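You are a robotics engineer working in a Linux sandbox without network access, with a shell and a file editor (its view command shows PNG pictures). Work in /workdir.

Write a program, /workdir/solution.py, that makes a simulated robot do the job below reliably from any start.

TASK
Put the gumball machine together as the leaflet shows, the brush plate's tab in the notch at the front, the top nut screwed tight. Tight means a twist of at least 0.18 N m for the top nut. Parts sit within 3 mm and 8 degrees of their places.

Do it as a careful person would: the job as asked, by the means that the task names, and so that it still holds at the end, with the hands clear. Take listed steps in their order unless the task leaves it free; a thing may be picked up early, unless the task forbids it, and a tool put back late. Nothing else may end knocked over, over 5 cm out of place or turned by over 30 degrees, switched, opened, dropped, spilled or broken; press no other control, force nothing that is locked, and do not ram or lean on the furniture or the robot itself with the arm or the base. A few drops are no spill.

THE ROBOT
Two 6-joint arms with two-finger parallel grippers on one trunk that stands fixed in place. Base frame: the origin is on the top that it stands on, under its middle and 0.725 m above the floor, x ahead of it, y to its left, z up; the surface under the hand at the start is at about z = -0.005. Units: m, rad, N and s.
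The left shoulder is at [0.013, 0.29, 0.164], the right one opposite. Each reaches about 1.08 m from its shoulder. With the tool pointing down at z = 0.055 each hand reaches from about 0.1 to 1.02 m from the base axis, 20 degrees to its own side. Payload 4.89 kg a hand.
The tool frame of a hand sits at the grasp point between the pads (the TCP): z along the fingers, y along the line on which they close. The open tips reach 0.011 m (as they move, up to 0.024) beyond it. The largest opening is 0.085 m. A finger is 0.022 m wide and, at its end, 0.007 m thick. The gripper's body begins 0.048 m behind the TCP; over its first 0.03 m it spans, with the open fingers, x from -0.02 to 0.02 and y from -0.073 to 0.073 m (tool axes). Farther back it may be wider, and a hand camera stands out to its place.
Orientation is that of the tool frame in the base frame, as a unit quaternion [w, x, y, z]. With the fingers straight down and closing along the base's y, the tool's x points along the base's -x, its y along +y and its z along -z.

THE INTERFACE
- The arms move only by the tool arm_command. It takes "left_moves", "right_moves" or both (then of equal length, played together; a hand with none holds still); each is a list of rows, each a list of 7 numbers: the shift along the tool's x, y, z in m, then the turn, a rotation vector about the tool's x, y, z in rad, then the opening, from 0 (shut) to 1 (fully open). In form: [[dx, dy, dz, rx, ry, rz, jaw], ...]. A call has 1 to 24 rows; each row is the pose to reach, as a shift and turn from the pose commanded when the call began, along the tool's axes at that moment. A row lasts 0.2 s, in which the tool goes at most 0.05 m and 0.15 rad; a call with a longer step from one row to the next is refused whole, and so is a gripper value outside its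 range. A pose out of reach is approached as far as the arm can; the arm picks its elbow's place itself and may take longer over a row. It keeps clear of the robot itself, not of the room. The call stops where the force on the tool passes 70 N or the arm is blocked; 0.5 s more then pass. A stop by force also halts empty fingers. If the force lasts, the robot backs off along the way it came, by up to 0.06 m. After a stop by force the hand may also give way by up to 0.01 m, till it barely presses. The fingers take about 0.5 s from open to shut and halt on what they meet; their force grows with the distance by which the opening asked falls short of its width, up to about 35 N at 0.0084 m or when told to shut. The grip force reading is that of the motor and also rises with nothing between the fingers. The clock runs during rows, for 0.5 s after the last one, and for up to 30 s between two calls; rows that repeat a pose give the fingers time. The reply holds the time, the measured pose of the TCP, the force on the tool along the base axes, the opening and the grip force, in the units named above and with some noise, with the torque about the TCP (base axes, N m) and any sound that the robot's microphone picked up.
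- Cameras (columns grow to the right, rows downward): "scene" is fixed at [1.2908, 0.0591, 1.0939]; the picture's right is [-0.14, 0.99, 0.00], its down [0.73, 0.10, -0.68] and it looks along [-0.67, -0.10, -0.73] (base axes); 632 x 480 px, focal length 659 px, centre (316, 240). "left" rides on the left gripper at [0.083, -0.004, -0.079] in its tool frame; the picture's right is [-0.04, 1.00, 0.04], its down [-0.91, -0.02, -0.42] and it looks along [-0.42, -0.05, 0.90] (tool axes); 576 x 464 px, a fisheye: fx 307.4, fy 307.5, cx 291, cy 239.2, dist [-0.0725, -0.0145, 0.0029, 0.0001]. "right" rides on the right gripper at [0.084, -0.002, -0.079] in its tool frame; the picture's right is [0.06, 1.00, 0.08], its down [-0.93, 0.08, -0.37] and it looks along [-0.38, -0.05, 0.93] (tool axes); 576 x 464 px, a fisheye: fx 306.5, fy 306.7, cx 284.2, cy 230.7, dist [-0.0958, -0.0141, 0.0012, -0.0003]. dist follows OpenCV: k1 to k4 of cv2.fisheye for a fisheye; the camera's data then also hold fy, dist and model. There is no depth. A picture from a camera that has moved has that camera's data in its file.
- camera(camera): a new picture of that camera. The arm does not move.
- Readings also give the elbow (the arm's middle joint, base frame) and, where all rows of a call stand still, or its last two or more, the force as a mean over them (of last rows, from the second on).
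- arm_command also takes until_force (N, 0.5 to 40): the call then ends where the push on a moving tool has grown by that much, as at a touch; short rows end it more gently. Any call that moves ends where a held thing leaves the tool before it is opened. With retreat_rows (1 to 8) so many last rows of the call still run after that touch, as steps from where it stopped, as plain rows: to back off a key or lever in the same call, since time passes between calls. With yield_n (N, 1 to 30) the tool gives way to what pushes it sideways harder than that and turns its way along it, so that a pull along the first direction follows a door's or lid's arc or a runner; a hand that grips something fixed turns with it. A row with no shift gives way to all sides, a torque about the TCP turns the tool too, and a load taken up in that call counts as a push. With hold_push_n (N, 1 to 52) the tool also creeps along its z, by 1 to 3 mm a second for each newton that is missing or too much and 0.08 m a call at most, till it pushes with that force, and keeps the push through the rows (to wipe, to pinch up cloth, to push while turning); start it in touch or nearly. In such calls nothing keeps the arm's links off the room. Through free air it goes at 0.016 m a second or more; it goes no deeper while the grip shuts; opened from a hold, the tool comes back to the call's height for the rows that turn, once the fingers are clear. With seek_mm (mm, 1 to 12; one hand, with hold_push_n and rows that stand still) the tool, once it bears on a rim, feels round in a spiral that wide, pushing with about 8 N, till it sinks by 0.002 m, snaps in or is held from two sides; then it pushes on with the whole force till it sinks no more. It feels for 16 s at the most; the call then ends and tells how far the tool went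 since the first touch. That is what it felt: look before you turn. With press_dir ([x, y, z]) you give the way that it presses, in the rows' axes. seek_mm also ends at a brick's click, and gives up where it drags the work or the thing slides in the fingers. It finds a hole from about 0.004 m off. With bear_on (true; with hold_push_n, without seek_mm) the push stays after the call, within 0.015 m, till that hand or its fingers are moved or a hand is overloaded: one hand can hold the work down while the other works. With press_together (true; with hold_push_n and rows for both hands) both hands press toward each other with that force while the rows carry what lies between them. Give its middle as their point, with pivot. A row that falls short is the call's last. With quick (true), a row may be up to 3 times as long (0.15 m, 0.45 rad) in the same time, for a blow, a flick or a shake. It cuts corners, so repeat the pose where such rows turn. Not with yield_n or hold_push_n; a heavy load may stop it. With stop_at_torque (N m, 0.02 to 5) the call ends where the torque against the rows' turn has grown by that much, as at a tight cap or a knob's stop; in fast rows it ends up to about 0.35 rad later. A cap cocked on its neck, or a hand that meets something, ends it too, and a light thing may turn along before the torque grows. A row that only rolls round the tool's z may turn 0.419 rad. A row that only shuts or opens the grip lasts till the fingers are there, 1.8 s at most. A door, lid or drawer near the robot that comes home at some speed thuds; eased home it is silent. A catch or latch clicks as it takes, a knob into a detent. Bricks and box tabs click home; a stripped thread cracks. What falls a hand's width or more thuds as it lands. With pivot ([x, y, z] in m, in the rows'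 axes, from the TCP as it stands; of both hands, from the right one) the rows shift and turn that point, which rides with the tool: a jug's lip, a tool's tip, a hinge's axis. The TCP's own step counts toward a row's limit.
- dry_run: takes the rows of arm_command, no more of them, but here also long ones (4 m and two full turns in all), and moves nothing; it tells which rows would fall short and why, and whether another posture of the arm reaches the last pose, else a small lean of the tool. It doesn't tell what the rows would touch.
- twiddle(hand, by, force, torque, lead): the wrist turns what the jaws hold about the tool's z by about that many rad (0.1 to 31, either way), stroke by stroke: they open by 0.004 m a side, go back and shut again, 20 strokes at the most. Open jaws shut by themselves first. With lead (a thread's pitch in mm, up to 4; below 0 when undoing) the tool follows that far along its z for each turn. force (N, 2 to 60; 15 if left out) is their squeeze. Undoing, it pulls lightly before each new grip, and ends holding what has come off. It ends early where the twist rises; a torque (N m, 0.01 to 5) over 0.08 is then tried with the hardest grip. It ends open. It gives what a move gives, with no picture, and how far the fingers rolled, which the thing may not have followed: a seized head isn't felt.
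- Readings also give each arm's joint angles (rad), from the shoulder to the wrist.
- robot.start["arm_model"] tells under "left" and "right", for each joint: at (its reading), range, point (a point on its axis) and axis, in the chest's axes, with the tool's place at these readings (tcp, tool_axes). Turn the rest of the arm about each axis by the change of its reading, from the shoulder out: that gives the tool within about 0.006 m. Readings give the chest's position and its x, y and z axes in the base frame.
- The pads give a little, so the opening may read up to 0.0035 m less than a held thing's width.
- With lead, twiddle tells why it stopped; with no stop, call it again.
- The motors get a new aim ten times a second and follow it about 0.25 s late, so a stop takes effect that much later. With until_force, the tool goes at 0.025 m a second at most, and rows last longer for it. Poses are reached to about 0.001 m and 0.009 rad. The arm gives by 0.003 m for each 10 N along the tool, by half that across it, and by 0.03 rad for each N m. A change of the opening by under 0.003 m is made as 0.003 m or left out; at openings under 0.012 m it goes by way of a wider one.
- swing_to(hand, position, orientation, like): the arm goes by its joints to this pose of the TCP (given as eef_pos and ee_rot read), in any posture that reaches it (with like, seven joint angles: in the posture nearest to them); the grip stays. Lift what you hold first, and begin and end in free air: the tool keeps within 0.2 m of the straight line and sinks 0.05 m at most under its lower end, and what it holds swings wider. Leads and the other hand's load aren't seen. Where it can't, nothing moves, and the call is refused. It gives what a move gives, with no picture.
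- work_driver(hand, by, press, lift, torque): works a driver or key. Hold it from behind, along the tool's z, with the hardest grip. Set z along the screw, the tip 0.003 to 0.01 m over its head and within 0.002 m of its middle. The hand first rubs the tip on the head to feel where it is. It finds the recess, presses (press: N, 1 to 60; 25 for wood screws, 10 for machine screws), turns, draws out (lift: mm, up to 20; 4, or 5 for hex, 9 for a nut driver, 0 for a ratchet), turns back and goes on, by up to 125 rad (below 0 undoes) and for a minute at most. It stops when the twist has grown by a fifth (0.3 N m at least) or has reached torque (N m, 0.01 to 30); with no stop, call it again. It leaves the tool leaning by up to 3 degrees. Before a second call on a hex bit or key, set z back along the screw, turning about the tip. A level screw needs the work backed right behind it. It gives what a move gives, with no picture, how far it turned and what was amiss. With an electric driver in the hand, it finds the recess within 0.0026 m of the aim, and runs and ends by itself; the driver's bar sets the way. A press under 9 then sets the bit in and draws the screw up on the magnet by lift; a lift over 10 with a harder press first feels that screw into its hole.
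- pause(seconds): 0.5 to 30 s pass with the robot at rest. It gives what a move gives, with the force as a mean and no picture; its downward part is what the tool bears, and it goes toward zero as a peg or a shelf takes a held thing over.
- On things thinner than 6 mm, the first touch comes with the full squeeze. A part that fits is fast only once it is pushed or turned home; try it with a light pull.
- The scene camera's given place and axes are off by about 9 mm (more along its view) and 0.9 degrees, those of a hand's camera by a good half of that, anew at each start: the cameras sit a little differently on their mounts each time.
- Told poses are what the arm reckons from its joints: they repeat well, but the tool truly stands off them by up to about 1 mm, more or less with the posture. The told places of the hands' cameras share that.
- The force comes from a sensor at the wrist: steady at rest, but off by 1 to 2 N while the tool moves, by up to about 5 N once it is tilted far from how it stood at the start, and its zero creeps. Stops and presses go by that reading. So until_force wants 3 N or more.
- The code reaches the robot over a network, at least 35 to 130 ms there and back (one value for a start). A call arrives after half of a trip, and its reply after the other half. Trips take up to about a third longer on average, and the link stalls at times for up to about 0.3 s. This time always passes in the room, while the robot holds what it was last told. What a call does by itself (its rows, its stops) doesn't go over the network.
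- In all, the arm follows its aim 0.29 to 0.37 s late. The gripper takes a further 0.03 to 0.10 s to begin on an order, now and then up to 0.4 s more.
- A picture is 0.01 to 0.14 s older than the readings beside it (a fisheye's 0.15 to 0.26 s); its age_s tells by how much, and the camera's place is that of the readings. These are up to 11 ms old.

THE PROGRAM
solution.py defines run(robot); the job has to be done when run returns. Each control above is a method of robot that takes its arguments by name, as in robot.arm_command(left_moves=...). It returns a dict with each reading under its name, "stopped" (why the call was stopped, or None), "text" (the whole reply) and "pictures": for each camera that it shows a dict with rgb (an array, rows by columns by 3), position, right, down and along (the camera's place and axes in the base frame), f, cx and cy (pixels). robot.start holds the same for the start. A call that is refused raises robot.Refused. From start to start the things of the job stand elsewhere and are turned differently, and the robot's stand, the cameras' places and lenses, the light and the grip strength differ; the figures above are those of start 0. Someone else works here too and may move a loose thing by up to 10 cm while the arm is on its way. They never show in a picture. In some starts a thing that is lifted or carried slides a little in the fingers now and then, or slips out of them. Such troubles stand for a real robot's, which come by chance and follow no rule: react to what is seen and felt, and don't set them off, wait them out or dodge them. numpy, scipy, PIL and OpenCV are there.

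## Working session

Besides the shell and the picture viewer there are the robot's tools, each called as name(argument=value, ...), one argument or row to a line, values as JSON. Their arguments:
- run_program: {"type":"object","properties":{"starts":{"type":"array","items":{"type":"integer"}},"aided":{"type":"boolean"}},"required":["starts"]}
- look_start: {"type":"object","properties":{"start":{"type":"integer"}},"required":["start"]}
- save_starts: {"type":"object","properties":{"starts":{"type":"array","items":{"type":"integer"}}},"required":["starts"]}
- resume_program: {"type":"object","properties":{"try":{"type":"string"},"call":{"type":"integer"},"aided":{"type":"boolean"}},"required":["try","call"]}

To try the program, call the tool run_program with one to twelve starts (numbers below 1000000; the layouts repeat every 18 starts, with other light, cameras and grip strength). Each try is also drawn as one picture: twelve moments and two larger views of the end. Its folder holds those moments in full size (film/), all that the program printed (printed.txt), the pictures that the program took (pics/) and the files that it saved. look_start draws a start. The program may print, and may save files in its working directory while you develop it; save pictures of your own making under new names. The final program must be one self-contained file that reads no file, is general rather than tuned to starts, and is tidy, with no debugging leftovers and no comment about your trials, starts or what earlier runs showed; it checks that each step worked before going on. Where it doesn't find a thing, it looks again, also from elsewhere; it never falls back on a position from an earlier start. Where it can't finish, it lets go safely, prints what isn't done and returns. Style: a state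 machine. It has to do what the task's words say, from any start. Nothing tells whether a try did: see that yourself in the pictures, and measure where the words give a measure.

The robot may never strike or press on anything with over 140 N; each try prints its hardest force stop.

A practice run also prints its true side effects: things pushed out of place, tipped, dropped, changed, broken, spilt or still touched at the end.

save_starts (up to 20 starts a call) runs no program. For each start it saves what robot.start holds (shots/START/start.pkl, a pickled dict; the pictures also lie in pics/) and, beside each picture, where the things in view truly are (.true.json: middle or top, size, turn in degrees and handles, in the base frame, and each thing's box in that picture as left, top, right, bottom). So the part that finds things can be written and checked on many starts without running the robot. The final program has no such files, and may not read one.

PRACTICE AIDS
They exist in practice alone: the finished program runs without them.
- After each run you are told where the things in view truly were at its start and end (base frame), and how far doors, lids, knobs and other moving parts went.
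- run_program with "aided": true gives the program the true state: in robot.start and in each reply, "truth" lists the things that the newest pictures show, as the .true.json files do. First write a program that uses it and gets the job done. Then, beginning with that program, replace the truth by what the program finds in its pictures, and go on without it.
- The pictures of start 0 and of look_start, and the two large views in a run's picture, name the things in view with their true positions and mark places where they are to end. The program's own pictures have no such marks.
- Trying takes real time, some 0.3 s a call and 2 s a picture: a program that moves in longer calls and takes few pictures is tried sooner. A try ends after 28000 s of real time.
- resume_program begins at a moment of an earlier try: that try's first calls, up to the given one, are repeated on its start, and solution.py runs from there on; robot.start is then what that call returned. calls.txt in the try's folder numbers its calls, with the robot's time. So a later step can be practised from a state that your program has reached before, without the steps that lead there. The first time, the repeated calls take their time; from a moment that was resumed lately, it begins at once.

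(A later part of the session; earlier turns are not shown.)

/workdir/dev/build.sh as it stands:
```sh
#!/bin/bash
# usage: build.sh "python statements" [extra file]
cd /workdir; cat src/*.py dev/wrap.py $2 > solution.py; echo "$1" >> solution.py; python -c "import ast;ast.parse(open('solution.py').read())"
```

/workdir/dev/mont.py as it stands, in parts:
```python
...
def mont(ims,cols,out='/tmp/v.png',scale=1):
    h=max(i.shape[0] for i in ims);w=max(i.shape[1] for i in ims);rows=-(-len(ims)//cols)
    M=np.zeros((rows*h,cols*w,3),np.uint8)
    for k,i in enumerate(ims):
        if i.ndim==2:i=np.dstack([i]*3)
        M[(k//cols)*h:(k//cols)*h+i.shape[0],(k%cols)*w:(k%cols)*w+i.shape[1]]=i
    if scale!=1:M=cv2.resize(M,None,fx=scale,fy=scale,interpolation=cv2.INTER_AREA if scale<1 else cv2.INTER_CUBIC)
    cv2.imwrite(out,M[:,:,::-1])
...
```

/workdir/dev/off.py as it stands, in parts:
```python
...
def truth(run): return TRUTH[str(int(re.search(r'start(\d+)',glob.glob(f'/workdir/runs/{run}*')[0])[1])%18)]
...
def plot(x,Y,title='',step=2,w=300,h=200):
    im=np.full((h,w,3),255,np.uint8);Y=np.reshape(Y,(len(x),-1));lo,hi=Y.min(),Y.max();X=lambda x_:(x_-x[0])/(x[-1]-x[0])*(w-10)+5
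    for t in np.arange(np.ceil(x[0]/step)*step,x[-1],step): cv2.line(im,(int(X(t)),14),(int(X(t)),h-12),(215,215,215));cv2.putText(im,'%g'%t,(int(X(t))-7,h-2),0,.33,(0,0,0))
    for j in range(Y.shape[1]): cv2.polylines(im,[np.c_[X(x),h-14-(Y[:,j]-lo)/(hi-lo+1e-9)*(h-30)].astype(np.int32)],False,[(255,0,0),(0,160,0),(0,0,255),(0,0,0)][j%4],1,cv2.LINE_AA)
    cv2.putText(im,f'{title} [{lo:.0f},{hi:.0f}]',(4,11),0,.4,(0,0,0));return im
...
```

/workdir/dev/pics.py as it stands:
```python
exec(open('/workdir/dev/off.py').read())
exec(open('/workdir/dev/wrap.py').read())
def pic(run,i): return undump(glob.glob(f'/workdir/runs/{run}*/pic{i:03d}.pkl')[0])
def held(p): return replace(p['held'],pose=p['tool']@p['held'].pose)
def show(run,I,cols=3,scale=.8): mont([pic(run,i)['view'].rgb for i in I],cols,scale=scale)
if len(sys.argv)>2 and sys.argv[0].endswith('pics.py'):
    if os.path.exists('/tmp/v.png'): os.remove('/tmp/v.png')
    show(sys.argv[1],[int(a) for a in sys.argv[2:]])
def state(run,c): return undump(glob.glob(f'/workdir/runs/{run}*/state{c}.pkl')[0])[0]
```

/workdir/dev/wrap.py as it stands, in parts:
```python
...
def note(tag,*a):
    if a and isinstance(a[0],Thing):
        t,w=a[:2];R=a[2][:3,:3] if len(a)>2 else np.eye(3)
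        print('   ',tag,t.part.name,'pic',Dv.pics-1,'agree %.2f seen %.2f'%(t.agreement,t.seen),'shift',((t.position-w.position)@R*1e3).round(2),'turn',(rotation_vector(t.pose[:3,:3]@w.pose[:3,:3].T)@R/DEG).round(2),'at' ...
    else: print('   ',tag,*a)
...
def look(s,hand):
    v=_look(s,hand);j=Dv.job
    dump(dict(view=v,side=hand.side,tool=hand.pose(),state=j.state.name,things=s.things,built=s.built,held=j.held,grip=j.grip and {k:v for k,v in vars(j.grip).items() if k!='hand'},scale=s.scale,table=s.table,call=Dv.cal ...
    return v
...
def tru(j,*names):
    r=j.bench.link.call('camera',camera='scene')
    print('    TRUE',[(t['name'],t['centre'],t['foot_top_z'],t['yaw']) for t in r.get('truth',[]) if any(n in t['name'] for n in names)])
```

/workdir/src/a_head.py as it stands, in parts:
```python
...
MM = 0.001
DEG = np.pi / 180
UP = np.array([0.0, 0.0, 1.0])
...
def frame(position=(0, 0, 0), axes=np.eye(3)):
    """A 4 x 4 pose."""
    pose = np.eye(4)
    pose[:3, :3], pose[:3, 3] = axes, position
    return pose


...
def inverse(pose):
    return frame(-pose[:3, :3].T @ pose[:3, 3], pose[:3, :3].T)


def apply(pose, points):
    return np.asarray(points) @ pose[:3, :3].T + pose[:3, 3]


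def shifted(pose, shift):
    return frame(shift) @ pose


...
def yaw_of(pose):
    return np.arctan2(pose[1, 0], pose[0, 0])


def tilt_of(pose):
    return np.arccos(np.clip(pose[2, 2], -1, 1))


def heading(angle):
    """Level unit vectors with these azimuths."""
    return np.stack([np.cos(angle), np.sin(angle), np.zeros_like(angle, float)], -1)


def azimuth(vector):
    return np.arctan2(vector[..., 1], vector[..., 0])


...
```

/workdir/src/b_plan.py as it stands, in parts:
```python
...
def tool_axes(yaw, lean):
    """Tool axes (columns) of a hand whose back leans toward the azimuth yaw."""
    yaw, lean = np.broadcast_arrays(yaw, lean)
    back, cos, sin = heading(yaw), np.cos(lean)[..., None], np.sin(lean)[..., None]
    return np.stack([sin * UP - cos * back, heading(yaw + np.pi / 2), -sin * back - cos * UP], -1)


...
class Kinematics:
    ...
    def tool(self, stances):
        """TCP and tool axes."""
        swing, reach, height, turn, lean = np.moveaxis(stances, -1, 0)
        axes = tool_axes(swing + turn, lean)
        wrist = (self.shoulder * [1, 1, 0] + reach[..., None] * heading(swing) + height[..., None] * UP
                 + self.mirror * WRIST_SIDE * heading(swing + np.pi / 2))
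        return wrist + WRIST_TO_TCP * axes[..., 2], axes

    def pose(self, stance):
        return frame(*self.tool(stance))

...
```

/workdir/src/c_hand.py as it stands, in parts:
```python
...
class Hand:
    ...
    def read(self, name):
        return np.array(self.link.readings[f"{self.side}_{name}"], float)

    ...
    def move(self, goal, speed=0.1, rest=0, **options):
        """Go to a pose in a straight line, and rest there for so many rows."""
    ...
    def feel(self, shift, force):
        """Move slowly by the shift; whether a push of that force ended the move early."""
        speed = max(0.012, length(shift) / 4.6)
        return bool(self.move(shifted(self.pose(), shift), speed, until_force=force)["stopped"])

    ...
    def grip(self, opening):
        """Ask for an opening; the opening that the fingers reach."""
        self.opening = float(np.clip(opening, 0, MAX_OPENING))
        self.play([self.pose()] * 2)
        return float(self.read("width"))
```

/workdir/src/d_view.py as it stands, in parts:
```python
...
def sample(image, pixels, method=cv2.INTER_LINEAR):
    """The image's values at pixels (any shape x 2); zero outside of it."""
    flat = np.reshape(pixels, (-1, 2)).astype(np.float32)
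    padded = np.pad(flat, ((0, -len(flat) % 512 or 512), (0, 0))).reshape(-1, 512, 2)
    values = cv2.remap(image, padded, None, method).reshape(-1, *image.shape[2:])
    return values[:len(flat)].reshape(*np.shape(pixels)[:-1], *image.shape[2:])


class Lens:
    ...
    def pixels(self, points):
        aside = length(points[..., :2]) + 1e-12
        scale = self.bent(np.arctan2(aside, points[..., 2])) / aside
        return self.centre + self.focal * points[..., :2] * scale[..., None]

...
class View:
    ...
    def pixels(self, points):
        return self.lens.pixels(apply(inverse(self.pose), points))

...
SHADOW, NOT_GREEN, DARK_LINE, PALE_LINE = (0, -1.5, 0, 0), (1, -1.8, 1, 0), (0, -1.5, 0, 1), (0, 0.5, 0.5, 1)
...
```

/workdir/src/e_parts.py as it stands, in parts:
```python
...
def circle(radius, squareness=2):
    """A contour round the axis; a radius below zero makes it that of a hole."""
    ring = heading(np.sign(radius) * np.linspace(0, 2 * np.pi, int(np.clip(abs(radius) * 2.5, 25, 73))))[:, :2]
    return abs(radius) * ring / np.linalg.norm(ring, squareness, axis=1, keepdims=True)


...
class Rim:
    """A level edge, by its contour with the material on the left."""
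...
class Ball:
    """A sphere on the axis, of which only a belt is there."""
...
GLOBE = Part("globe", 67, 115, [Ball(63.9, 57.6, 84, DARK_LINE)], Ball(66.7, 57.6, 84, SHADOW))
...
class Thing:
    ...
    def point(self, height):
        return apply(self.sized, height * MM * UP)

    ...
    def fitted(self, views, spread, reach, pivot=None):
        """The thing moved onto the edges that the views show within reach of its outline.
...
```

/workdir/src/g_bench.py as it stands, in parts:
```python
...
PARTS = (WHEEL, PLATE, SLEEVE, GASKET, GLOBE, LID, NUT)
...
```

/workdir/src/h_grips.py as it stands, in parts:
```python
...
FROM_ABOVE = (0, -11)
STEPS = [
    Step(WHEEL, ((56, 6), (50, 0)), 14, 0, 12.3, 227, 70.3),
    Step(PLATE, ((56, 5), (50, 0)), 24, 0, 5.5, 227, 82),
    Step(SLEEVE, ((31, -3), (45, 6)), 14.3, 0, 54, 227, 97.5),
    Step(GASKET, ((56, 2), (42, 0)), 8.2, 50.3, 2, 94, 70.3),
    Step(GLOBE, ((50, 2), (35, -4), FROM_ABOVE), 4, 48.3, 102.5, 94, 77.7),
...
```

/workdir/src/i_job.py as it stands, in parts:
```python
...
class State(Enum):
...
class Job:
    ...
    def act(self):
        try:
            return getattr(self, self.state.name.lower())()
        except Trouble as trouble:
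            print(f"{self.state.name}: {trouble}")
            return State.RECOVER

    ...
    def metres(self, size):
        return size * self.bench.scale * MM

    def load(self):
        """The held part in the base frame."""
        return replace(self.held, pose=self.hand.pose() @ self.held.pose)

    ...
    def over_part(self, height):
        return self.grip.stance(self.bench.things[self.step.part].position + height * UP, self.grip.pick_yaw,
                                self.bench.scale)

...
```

View /tmp/v.png

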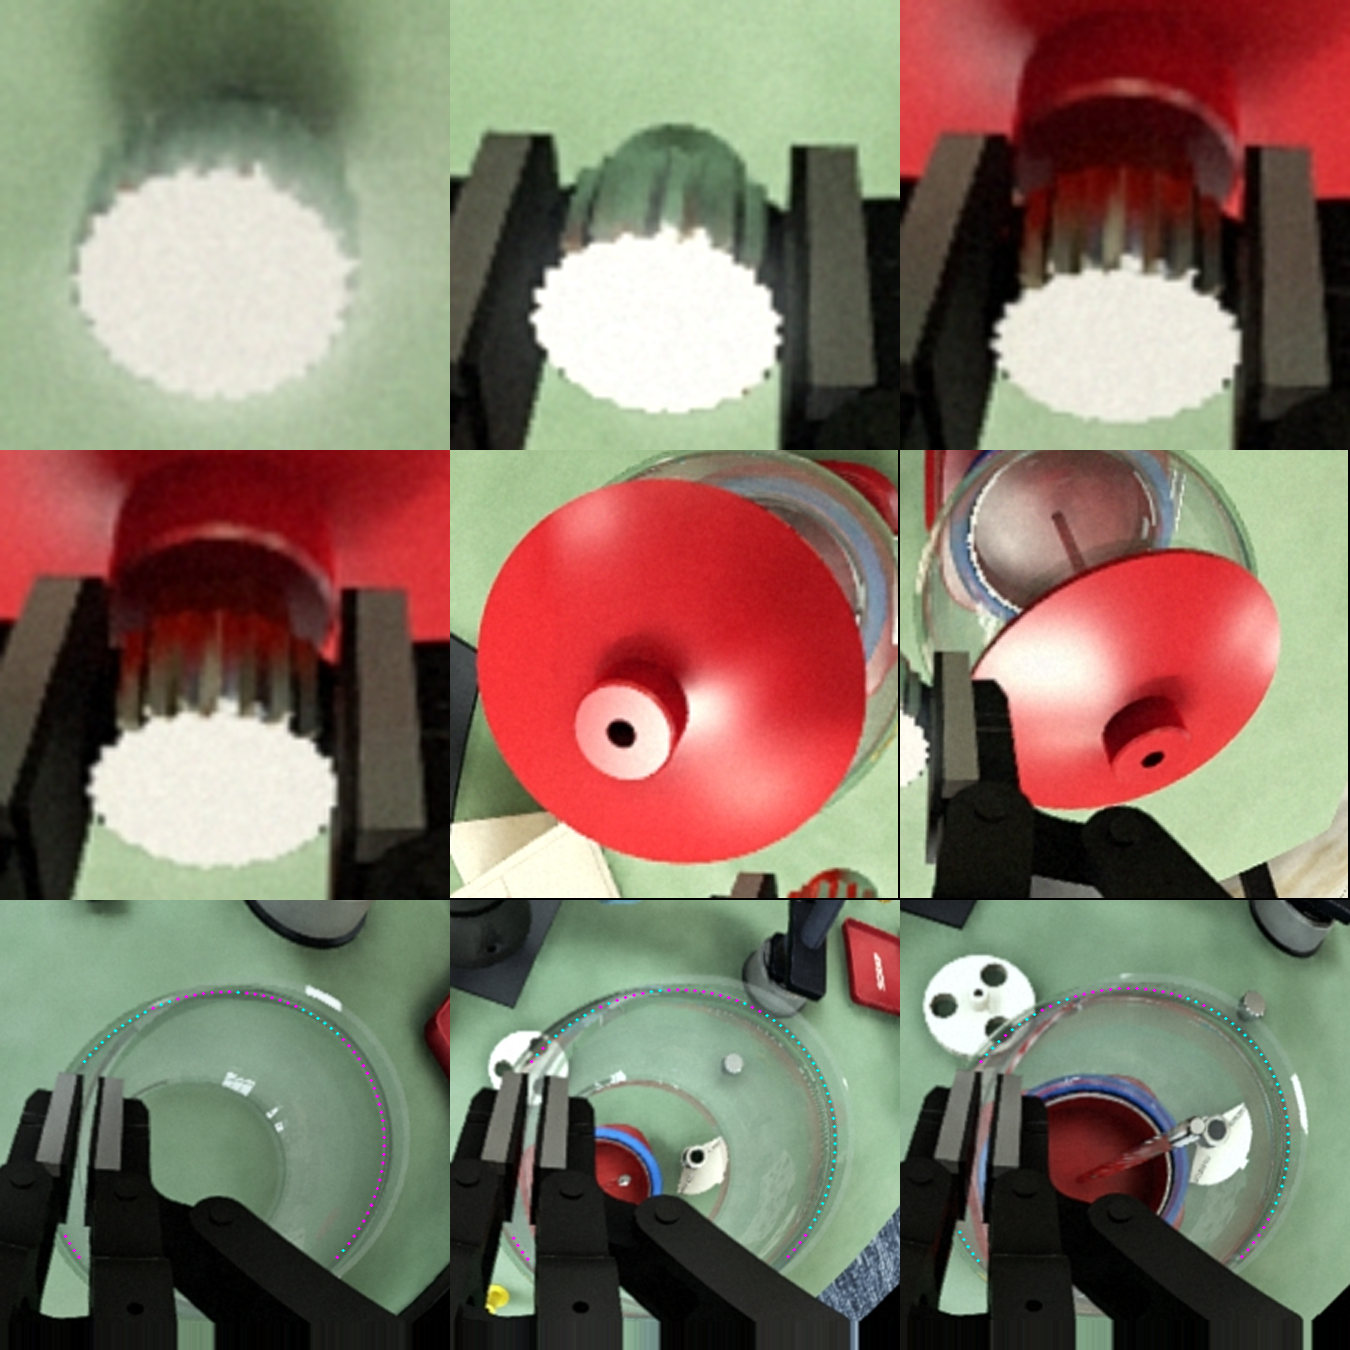

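```bash
cd /workdir && python - <<'EOF'
import json
T=json.load(open('dev/truth.json'));print({k:round(v['globe']['size'][0]/.134,3) for k,v in T.items()})
EOF
cat > /tmp/probe.py <<'EOF'
def probe(j):
    j.state=j.act();B=j.bench;B.built=list(PARTS[:4]);st=STEPS[4];st.holds=(FROM_ABOVE,);st.aside=0;st.width=(92.6*B.scale-27)/B.scale;st.low=115-17/B.scale
    while j.state.name not in('GRASP','DONE'): j.state=j.act()
    h=j.hand
    def gfit():
        v=B.look(h);tool=h.pose();load=j.load();pivot=frame(load.point(109),tool[:3,:3]@tool_axes(0,0).T)
        t=load.fitted([v],(.003,.003,.0005,0,0,0,0),.005,pivot);print('agree %.2f'%t.agreement,(apply(inverse(tool),t.point(57.6))*1e3).round(2),h.read('width'),h.read('grasp_force'),h.read('force'))
    h.grip(j.metres(st.width)-.012);goal=h.arm.pose(j.over_part(0));print(h.feel(goal[:3,3]-h.pose()[:3,3],4))
    th=B.things.pop(GLOBE);j.held=replace(th,pose=inverse(h.pose())@th.pose);gfit()
    print(h.grip(1),j.metres(st.width));gfit()
    p=shifted(h.pose(),.02*UP);h.move(p,.04,rest=2);gfit();tru(j,'globe')
    for k in range(4):
        h.move(shifted(p,(.08*(1-k%2),0,0)),.14,rest=2);gfit()
    tru(j,'globe');j.state=State.CARRY
    while j.state.name not in('RELEASE','DONE'): j.state=j.act()
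    gfit();h.grip(j.metres(st.width)-.012);tru(j,'globe');h.move(shifted(h.pose(),.08*UP))
EOF
dev/build.sh "" /tmp/probe.py
```

```text
{'0': 1.022, '1': 1.067, '2': 1.104, '3': 1.037, '4': 1.06, '5': 0.993, '6': 1.0, '7': 0.993, '8': 1.03, '9': 1.097, '10': 1.142, '11': 1.09, '12': 1.015, '13': 1.007, '14': 1.104, '15': 1.112, '16': 0.985, '17': 1.022}
```

run_program(
  starts=[2],
  aided=true,
)

```text
start 2: the program ran to its end; ended at 145 s after 77 calls; force stops 0; side effects: none; picture: runs/019_start2/film.png
truly, at the start (base frame, m): candy wheel middle [0.556, -0.26, 0.014], turned 133.0 degrees; brush plate middle [0.311, -0.02, 0.008], turned -138.0 degrees; rod sleeve middle [0.516, -0.037, 0.043], turned -104.0 degrees; gasket middle [0.782, -0.4, 0.003], turned 8.0 degrees; globe middle [0.165, 0.069, 0.062], turned -151.0 degrees; gumball machine lid middle [0.503, -0.401, 0.016], turned 33.0 degrees; top nut middle [0.267, -0.283, 0.012], turned -42.0 degrees; leaflet middle [0.361, -0.572, 0.131], turned 146.0 degrees; gumball machine base middle [0.381, -0.187, 0.124], turned 163.0 degrees
truly, at the end (base frame, m): candy wheel middle [0.556, -0.26, 0.014], turned 133.0 degrees; brush plate middle [0.311, -0.02, 0.008], turned -138.0 degrees; rod sleeve middle [0.516, -0.037, 0.043], turned -104.0 degrees; gasket middle [0.782, -0.4, 0.003], turned 8.0 degrees; globe middle [0.224, 0.338, 0.062], turned -136.0 degrees; gumball machine lid middle [0.503, -0.401, 0.016], turned 33.0 degrees; top nut middle [0.267, -0.283, 0.012], turned -42.0 degrees; gumball machine base middle [0.381, -0.187, 0.124], turned 163.0 degrees; scrap tray middle [-0.028, 0.179, 0.011], turned 139.0 degrees; leaflet middle [0.361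, -0.572, 0.131], turned 146.0 degrees; thumb nut middle [-0.166, 0.089, 0.013], turned 58.0 degrees; thumb nut middle [-0.214, 0.14, 0.013], turned 55.0 degrees
[call 0 t 0 real 0] 0 SURVEY
[call 32 t 79 real 80] 4 CHOOSE
    grip right {'hold': (0, -11), 'side': 0, 'pick_yaw': 60, 'place_yaw': 375}
[call 32 t 79 real 80] 4 APPROACH
    seen globe pic 13 agree 0.86 seen 1.00 shift [-0.65  0.92 -0.89] turn [0. 0. 0.] at [ 0.1651  0.0692 -0.0015]
    seen globe pic 14 agree 0.82 seen 1.00 shift [-0.   -0.42  0.44] turn [0. 0. 0.] at [ 0.1651  0.0687 -0.001 ]
False
agree 0.95 [ 0.48 -0.08 60.16] 0.0632 0.0 [0.1 0.4 1. ]
0.0853 0.07480929668852211
agree 0.90 [-1.2  -0.16 58.42] 0.0853 0.1 [ 0.4 -0.2 -0.8]
agree 0.93 [-0.61 -0.23 58.51] 0.0853 0.0 [ 0.5 -1.2 -2.1]
    TRUE [('globe', [0.166, 0.07, 0.084], [0.019, 0.149], -151.0)]
agree 0.92 [-1.11 -0.2  58.19] 0.0853 0.1 [-0.1  0.1 -0.5]
agree 0.94 [-0.91 -0.32 58.33] 0.0853 0.0 [ 0.2 -0.1 -0.7]
agree 0.96 [-0.92 -0.07 57.79] 0.0853 0.0 [-0.1 -0.5 -0.6]
agree 0.93 [-1.2   0.22 58.54] 0.0853 0.1 [ 0.3 -0.3 -1.4]
    TRUE [('globe', [0.166, 0.07, 0.084], [0.019, 0.149], -151.0)]
[call 56 t 116 real 114] 4 CARRY
    ! 57 heard: thud
[call 58 t 124 real 120] 4 AIM
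    held globe pic 22 agree 0.08 seen 0.81 shift [4.18 2.99 0.31] turn [ 0.96 -1.68 -0.  ] at [ 0.3811 -0.19    0.2814]
    base base pic 24 agree 0.92 seen 2.00 shift [ 0.54 -0.14 -0.8 ] turn [ 0.    0.   -0.23] at [ 0.3796 -0.1935 -0.0014]
      single base pic 24 agree 0.92 seen 1.00 shift [0.08 0.18 0.  ] turn [ 0.   0.  -0.2] at [ 0.3797 -0.1933 -0.0014]
      single base pic 24 agree 0.90 seen 1.00 shift [-0.05 -0.13  0.  ] turn [0.   0.   0.22] at [ 0.3796 -0.1936 -0.0014]
    held globe pic 25 agree 0.16 seen 0.81 shift [1.94 2.88 2.58] turn [ 0.93 -0.79 -0.  ] at [ 0.3812 -0.1908  0.2817]
[call 67 t 134 real 131] 4 LOWER
    held globe pic 27 agree 0.09 seen 0.84 shift [-1.33 -2.42 -0.41] turn [-0.78  0.53  0.  ] at [ 0.3787 -0.1965  0.1069]
    lower 74.1 [ 0.6 -0.2  0.4] [0.02 0.09 0.02] False
    TRUE [('globe', [0.224, 0.338, 0.062], [-0.001, 0.125], -136.0)]
agree 0.24 [ 3.47 -4.86 59.85] 0.0853 0.1 [ 0.6 -0.2  0.4]
    TRUE [('globe', [0.224, 0.338, 0.062], [-0.001, 0.125], -136.0)]
```

```bash
cd /workdir; head -20 runs/019_start2/printed.txt | cut -c1-125; python dev/pics.py 019 15 16 17 21 23 24
```

```text
[call 0 t 0 real 0] 0 SURVEY
[call 32 t 79 real 80] 4 CHOOSE
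    grip right {'hold': (0, -11), 'side': 0, 'pick_yaw': 60, 'place_yaw': 375}
[call 32 t 79 real 80] 4 APPROACH
    seen globe pic 13 agree 0.86 seen 1.00 shift [-0.65  0.92 -0.89] turn [0. 0. 0.] at [ 0.1651  0.0692 -0.0015]
    seen globe pic 14 agree 0.82 seen 1.00 shift [-0.   -0.42  0.44] turn [0. 0. 0.] at [ 0.1651  0.0687 -0.001 ]
False
agree 0.95 [ 0.48 -0.08 60.16] 0.0632 0.0 [0.1 0.4 1. ]
0.0853 0.07480929668852211
agree 0.90 [-1.2  -0.16 58.42] 0.0853 0.1 [ 0.4 -0.2 -0.8]
agree 0.93 [-0.61 -0.23 58.51] 0.0853 0.0 [ 0.5 -1.2 -2.1]
    TRUE [('globe', [0.166, 0.07, 0.084], [0.019, 0.149], -151.0)]
agree 0.92 [-1.11 -0.2  58.19] 0.0853 0.1 [-0.1  0.1 -0.5]
agree 0.94 [-0.91 -0.32 58.33] 0.0853 0.0 [ 0.2 -0.1 -0.7]
agree 0.96 [-0.92 -0.07 57.79] 0.0853 0.0 [-0.1 -0.5 -0.6]
agree 0.93 [-1.2   0.22 58.54] 0.0853 0.1 [ 0.3 -0.3 -1.4]
    TRUE [('globe', [0.166, 0.07, 0.084], [0.019, 0.149], -151.0)]
[call 56 t 116 real 114] 4 CARRY
    ! 57 heard: thud
[call 58 t 124 real 120] 4 AIM
```

View /tmp/v.png

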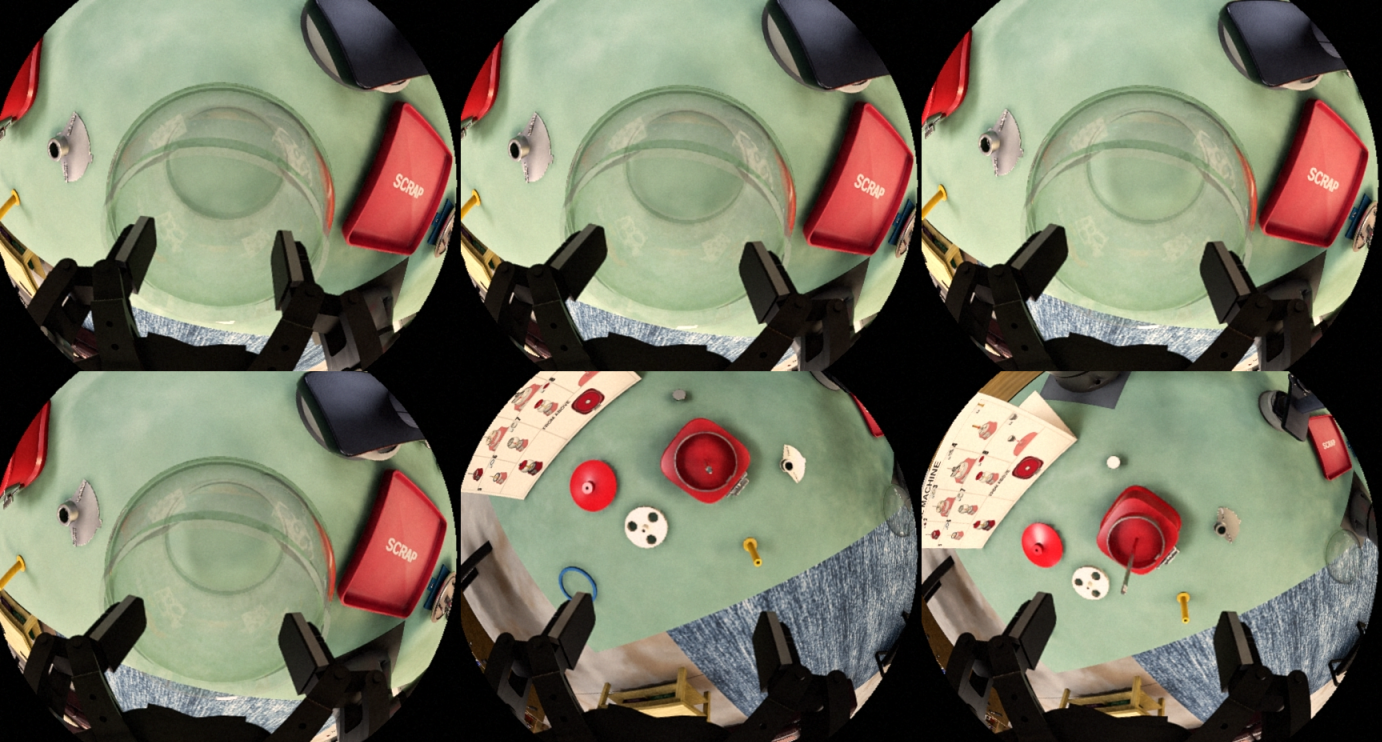

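```bash
cd /workdir && rm -f /tmp/v.png; cat > /tmp/t.py <<'EOF'
exec(open('/workdir/dev/pics.py').read())
ims=[]
def enh(rgb):
    f=np.log(cv2.GaussianBlur(rgb.astype(np.float32),(0,0),.8)+5);d=f-np.log(cv2.medianBlur(rgb,21).astype(np.float32)+5);return np.uint8(np.clip(128+900*d,0,255))
for i in (27,28,29,31,32,35):
    v=pic('018',i)['view'];ims.append(cv2.resize(enh(v.rgb)[204:464,255:555],None,fx=1.7,fy=1.7,interpolation=cv2.INTER_CUBIC))
for r,i in (('016_start1',16),('016_start2',16),('014',88)):
    p=pic(r,i);v=p['view'];c=v.pixels(held(p).point(57)).astype(int);ims.append(cv2.resize(enh(v.rgb)[c[1]-130:c[1]+130,c[0]-150:c[0]+150],None,fx=1.7,fy=1.7,interpolation=cv2.INTER_CUBIC))
mont(ims,3)
EOF
python /tmp/t.py
```

```text
(no output)
```

View /tmp/v.png

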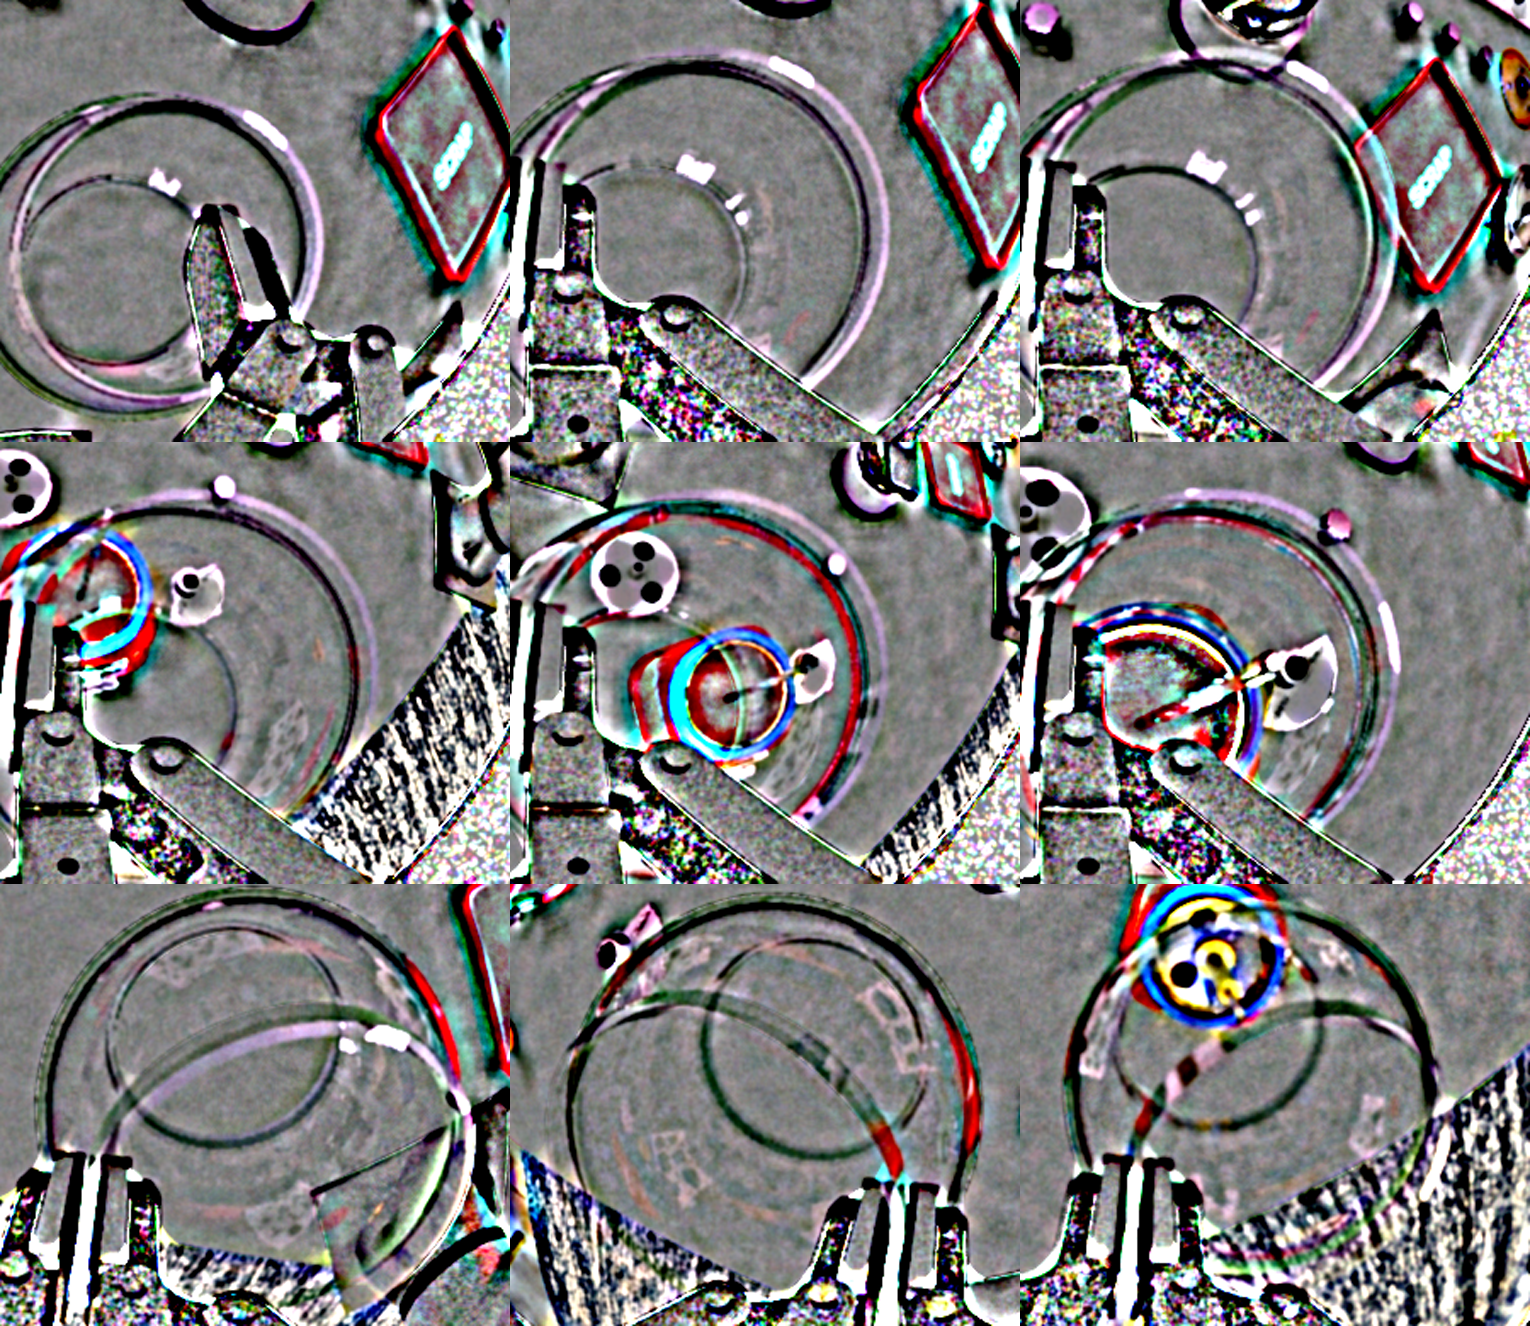

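```bash
cd /workdir && rm -f /tmp/v.png; cat > /tmp/t.py <<'EOF'
exec(open('/workdir/dev/pics.py').read())
ims=[]
for r,I in (('016_start1',(13,14)),('016_start2',(13,14)),('016_start0',(13,14)),('019',(13,14)),('018',(26,27))):
    P=[pic(r,i) for i in I];V=[p['view'] for p in P];t=P[1]['things'][GLOBE];t.pose[2,3]=P[1]['table']
    t=t.fitted(V,(.01,.01,.001,0,0,0,0),.004);v=V[1];a=azimuth(v.eye-t.position)-yaw_of(t.pose);R=np.arange(40,57,.2)
    for z,sec,w in((6.5,(110,250),(0,1,0)),(6.5,(-35,35),(0,1,0)),(115,(-60,60),(1,-1.8,1)),(115,(90,270),(1,-1.8,1)),(115,(90,270),(0,1,0))):
        pts=apply(t.sized,MM*(R[:,None,None]*heading(a+np.arange(*sec)*DEG)+z*UP));px=v.pixels(pts);ok=sample(v.clear,px,0).all(0)
        ims.append(plot(R,np.median((sample(v.smooth,px)@w)[:,ok],1),f'{r[-3:]} z{z} {sec}'))
mont(ims,5)
EOF
python /tmp/t.py
```

```text
(no output)
```

View /tmp/v.png

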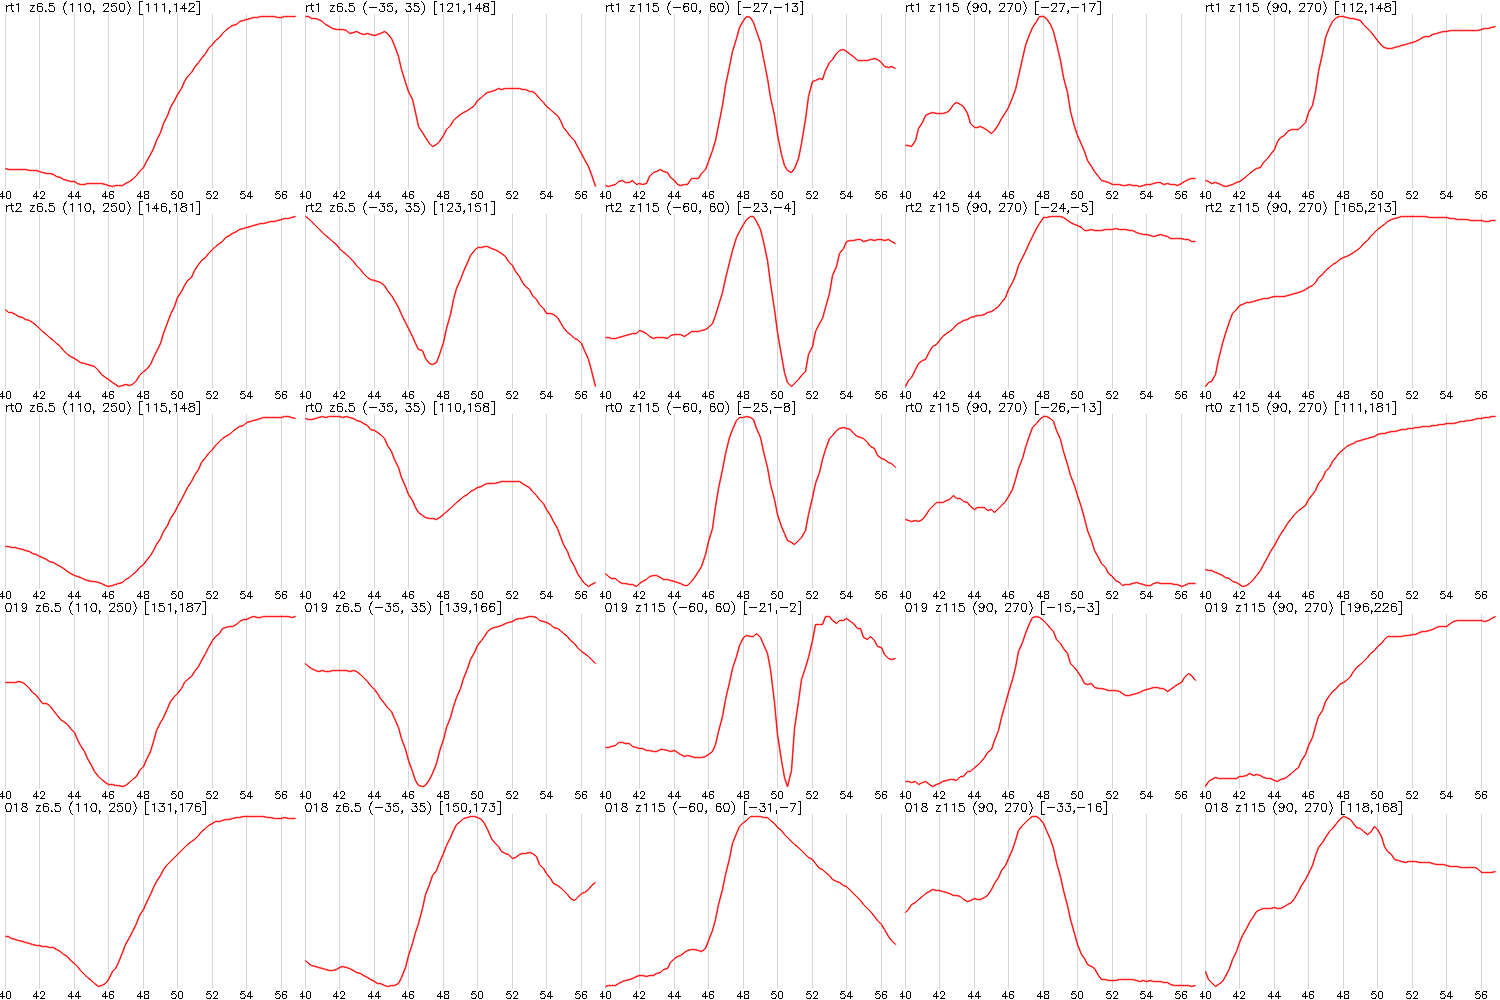

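```bash
cd /workdir && rm -f /tmp/v.png; cat > /tmp/t.py <<'EOF'
exec(open('/workdir/dev/pics.py').read())
ims=[]
GLOBE.features=[Ball(63.9, 57.6, 84, DARK_LINE),Rim(circle(-46.5),115,NOT_GREEN),Rim(circle(49.8),115,NOT_GREEN)]
for r,i in (('016_start1',16),('016_start2',16),('016_start0',16),('014',87),('018',29)):
    p=pic(r,i);v=p['view'];t=held(p)
    if r=='018': q=pic(r,28);t=replace(q['held'],pose=p['tool']@q['held'].pose);GLOBE.features=GLOBE.features[1:]
    u=t.fitted([v],(.003,.003,.002,.02*(r!='018'),.02*(r!='018'),0,0),.002);note(r,u,t);t=u;a=azimuth(v.eye-t.position)-yaw_of(t.pose);R=np.arange(40,57,.2);print(tilt_of(t.pose)/DEG)
    for z,sec,w in((6.5,(150,210),(0,1,0)),(6.5,(75,125),(0,1,0)),(6.5,(235,285),(0,1,0)),(6.5,(-25,25),(0,1,0)),(115,(0,360),(1,-1.8,1))):
        pts=apply(t.sized,MM*(R[:,None,None]*heading(a+np.arange(*sec)*DEG)+z*UP));px=v.pixels(pts);ok=sample(v.clear,px,0).all(0)
        ims.append(plot(R,np.median((sample(v.smooth,px)@w)[:,ok],1) if ok.any() else R,f'{r[-3:]} z{z} {sec}'))
mont(ims,5)
EOF
python /tmp/t.py
```

```text
    016_start1 globe pic -1 agree 0.70 seen 0.57 shift [ 0.29 -1.19 -0.11] turn [-0.91  0.13 -0.  ] at [0.1765 0.1326 0.0944]
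0.7557016492730161
    016_start2 globe pic -1 agree 0.59 seen 0.70 shift [-0.03 -0.28  0.16] turn [-0.31  0.23  0.  ] at [0.1649 0.0702 0.0988]
0.153351852563412
    016_start0 globe pic -1 agree 0.67 seen 0.52 shift [ 0.01 -0.42 -0.06] turn [-0.45  0.35 -0.  ] at [0.167  0.1758 0.0956]
0.2464021591077735
    014 globe pic -1 agree 0.71 seen 0.53 shift [ 0.09  0.25 -0.4 ] turn [-0.21  0.36  0.  ] at [0.1668 0.1759 0.095 ]
0.3901010062523565
    018 globe pic -1 agree 0.48 seen 0.53 shift [1.89 1.03 0.16] turn [0. 0. 0.] at [0.1762 0.1353 0.0949]
0.39777323951120486
```

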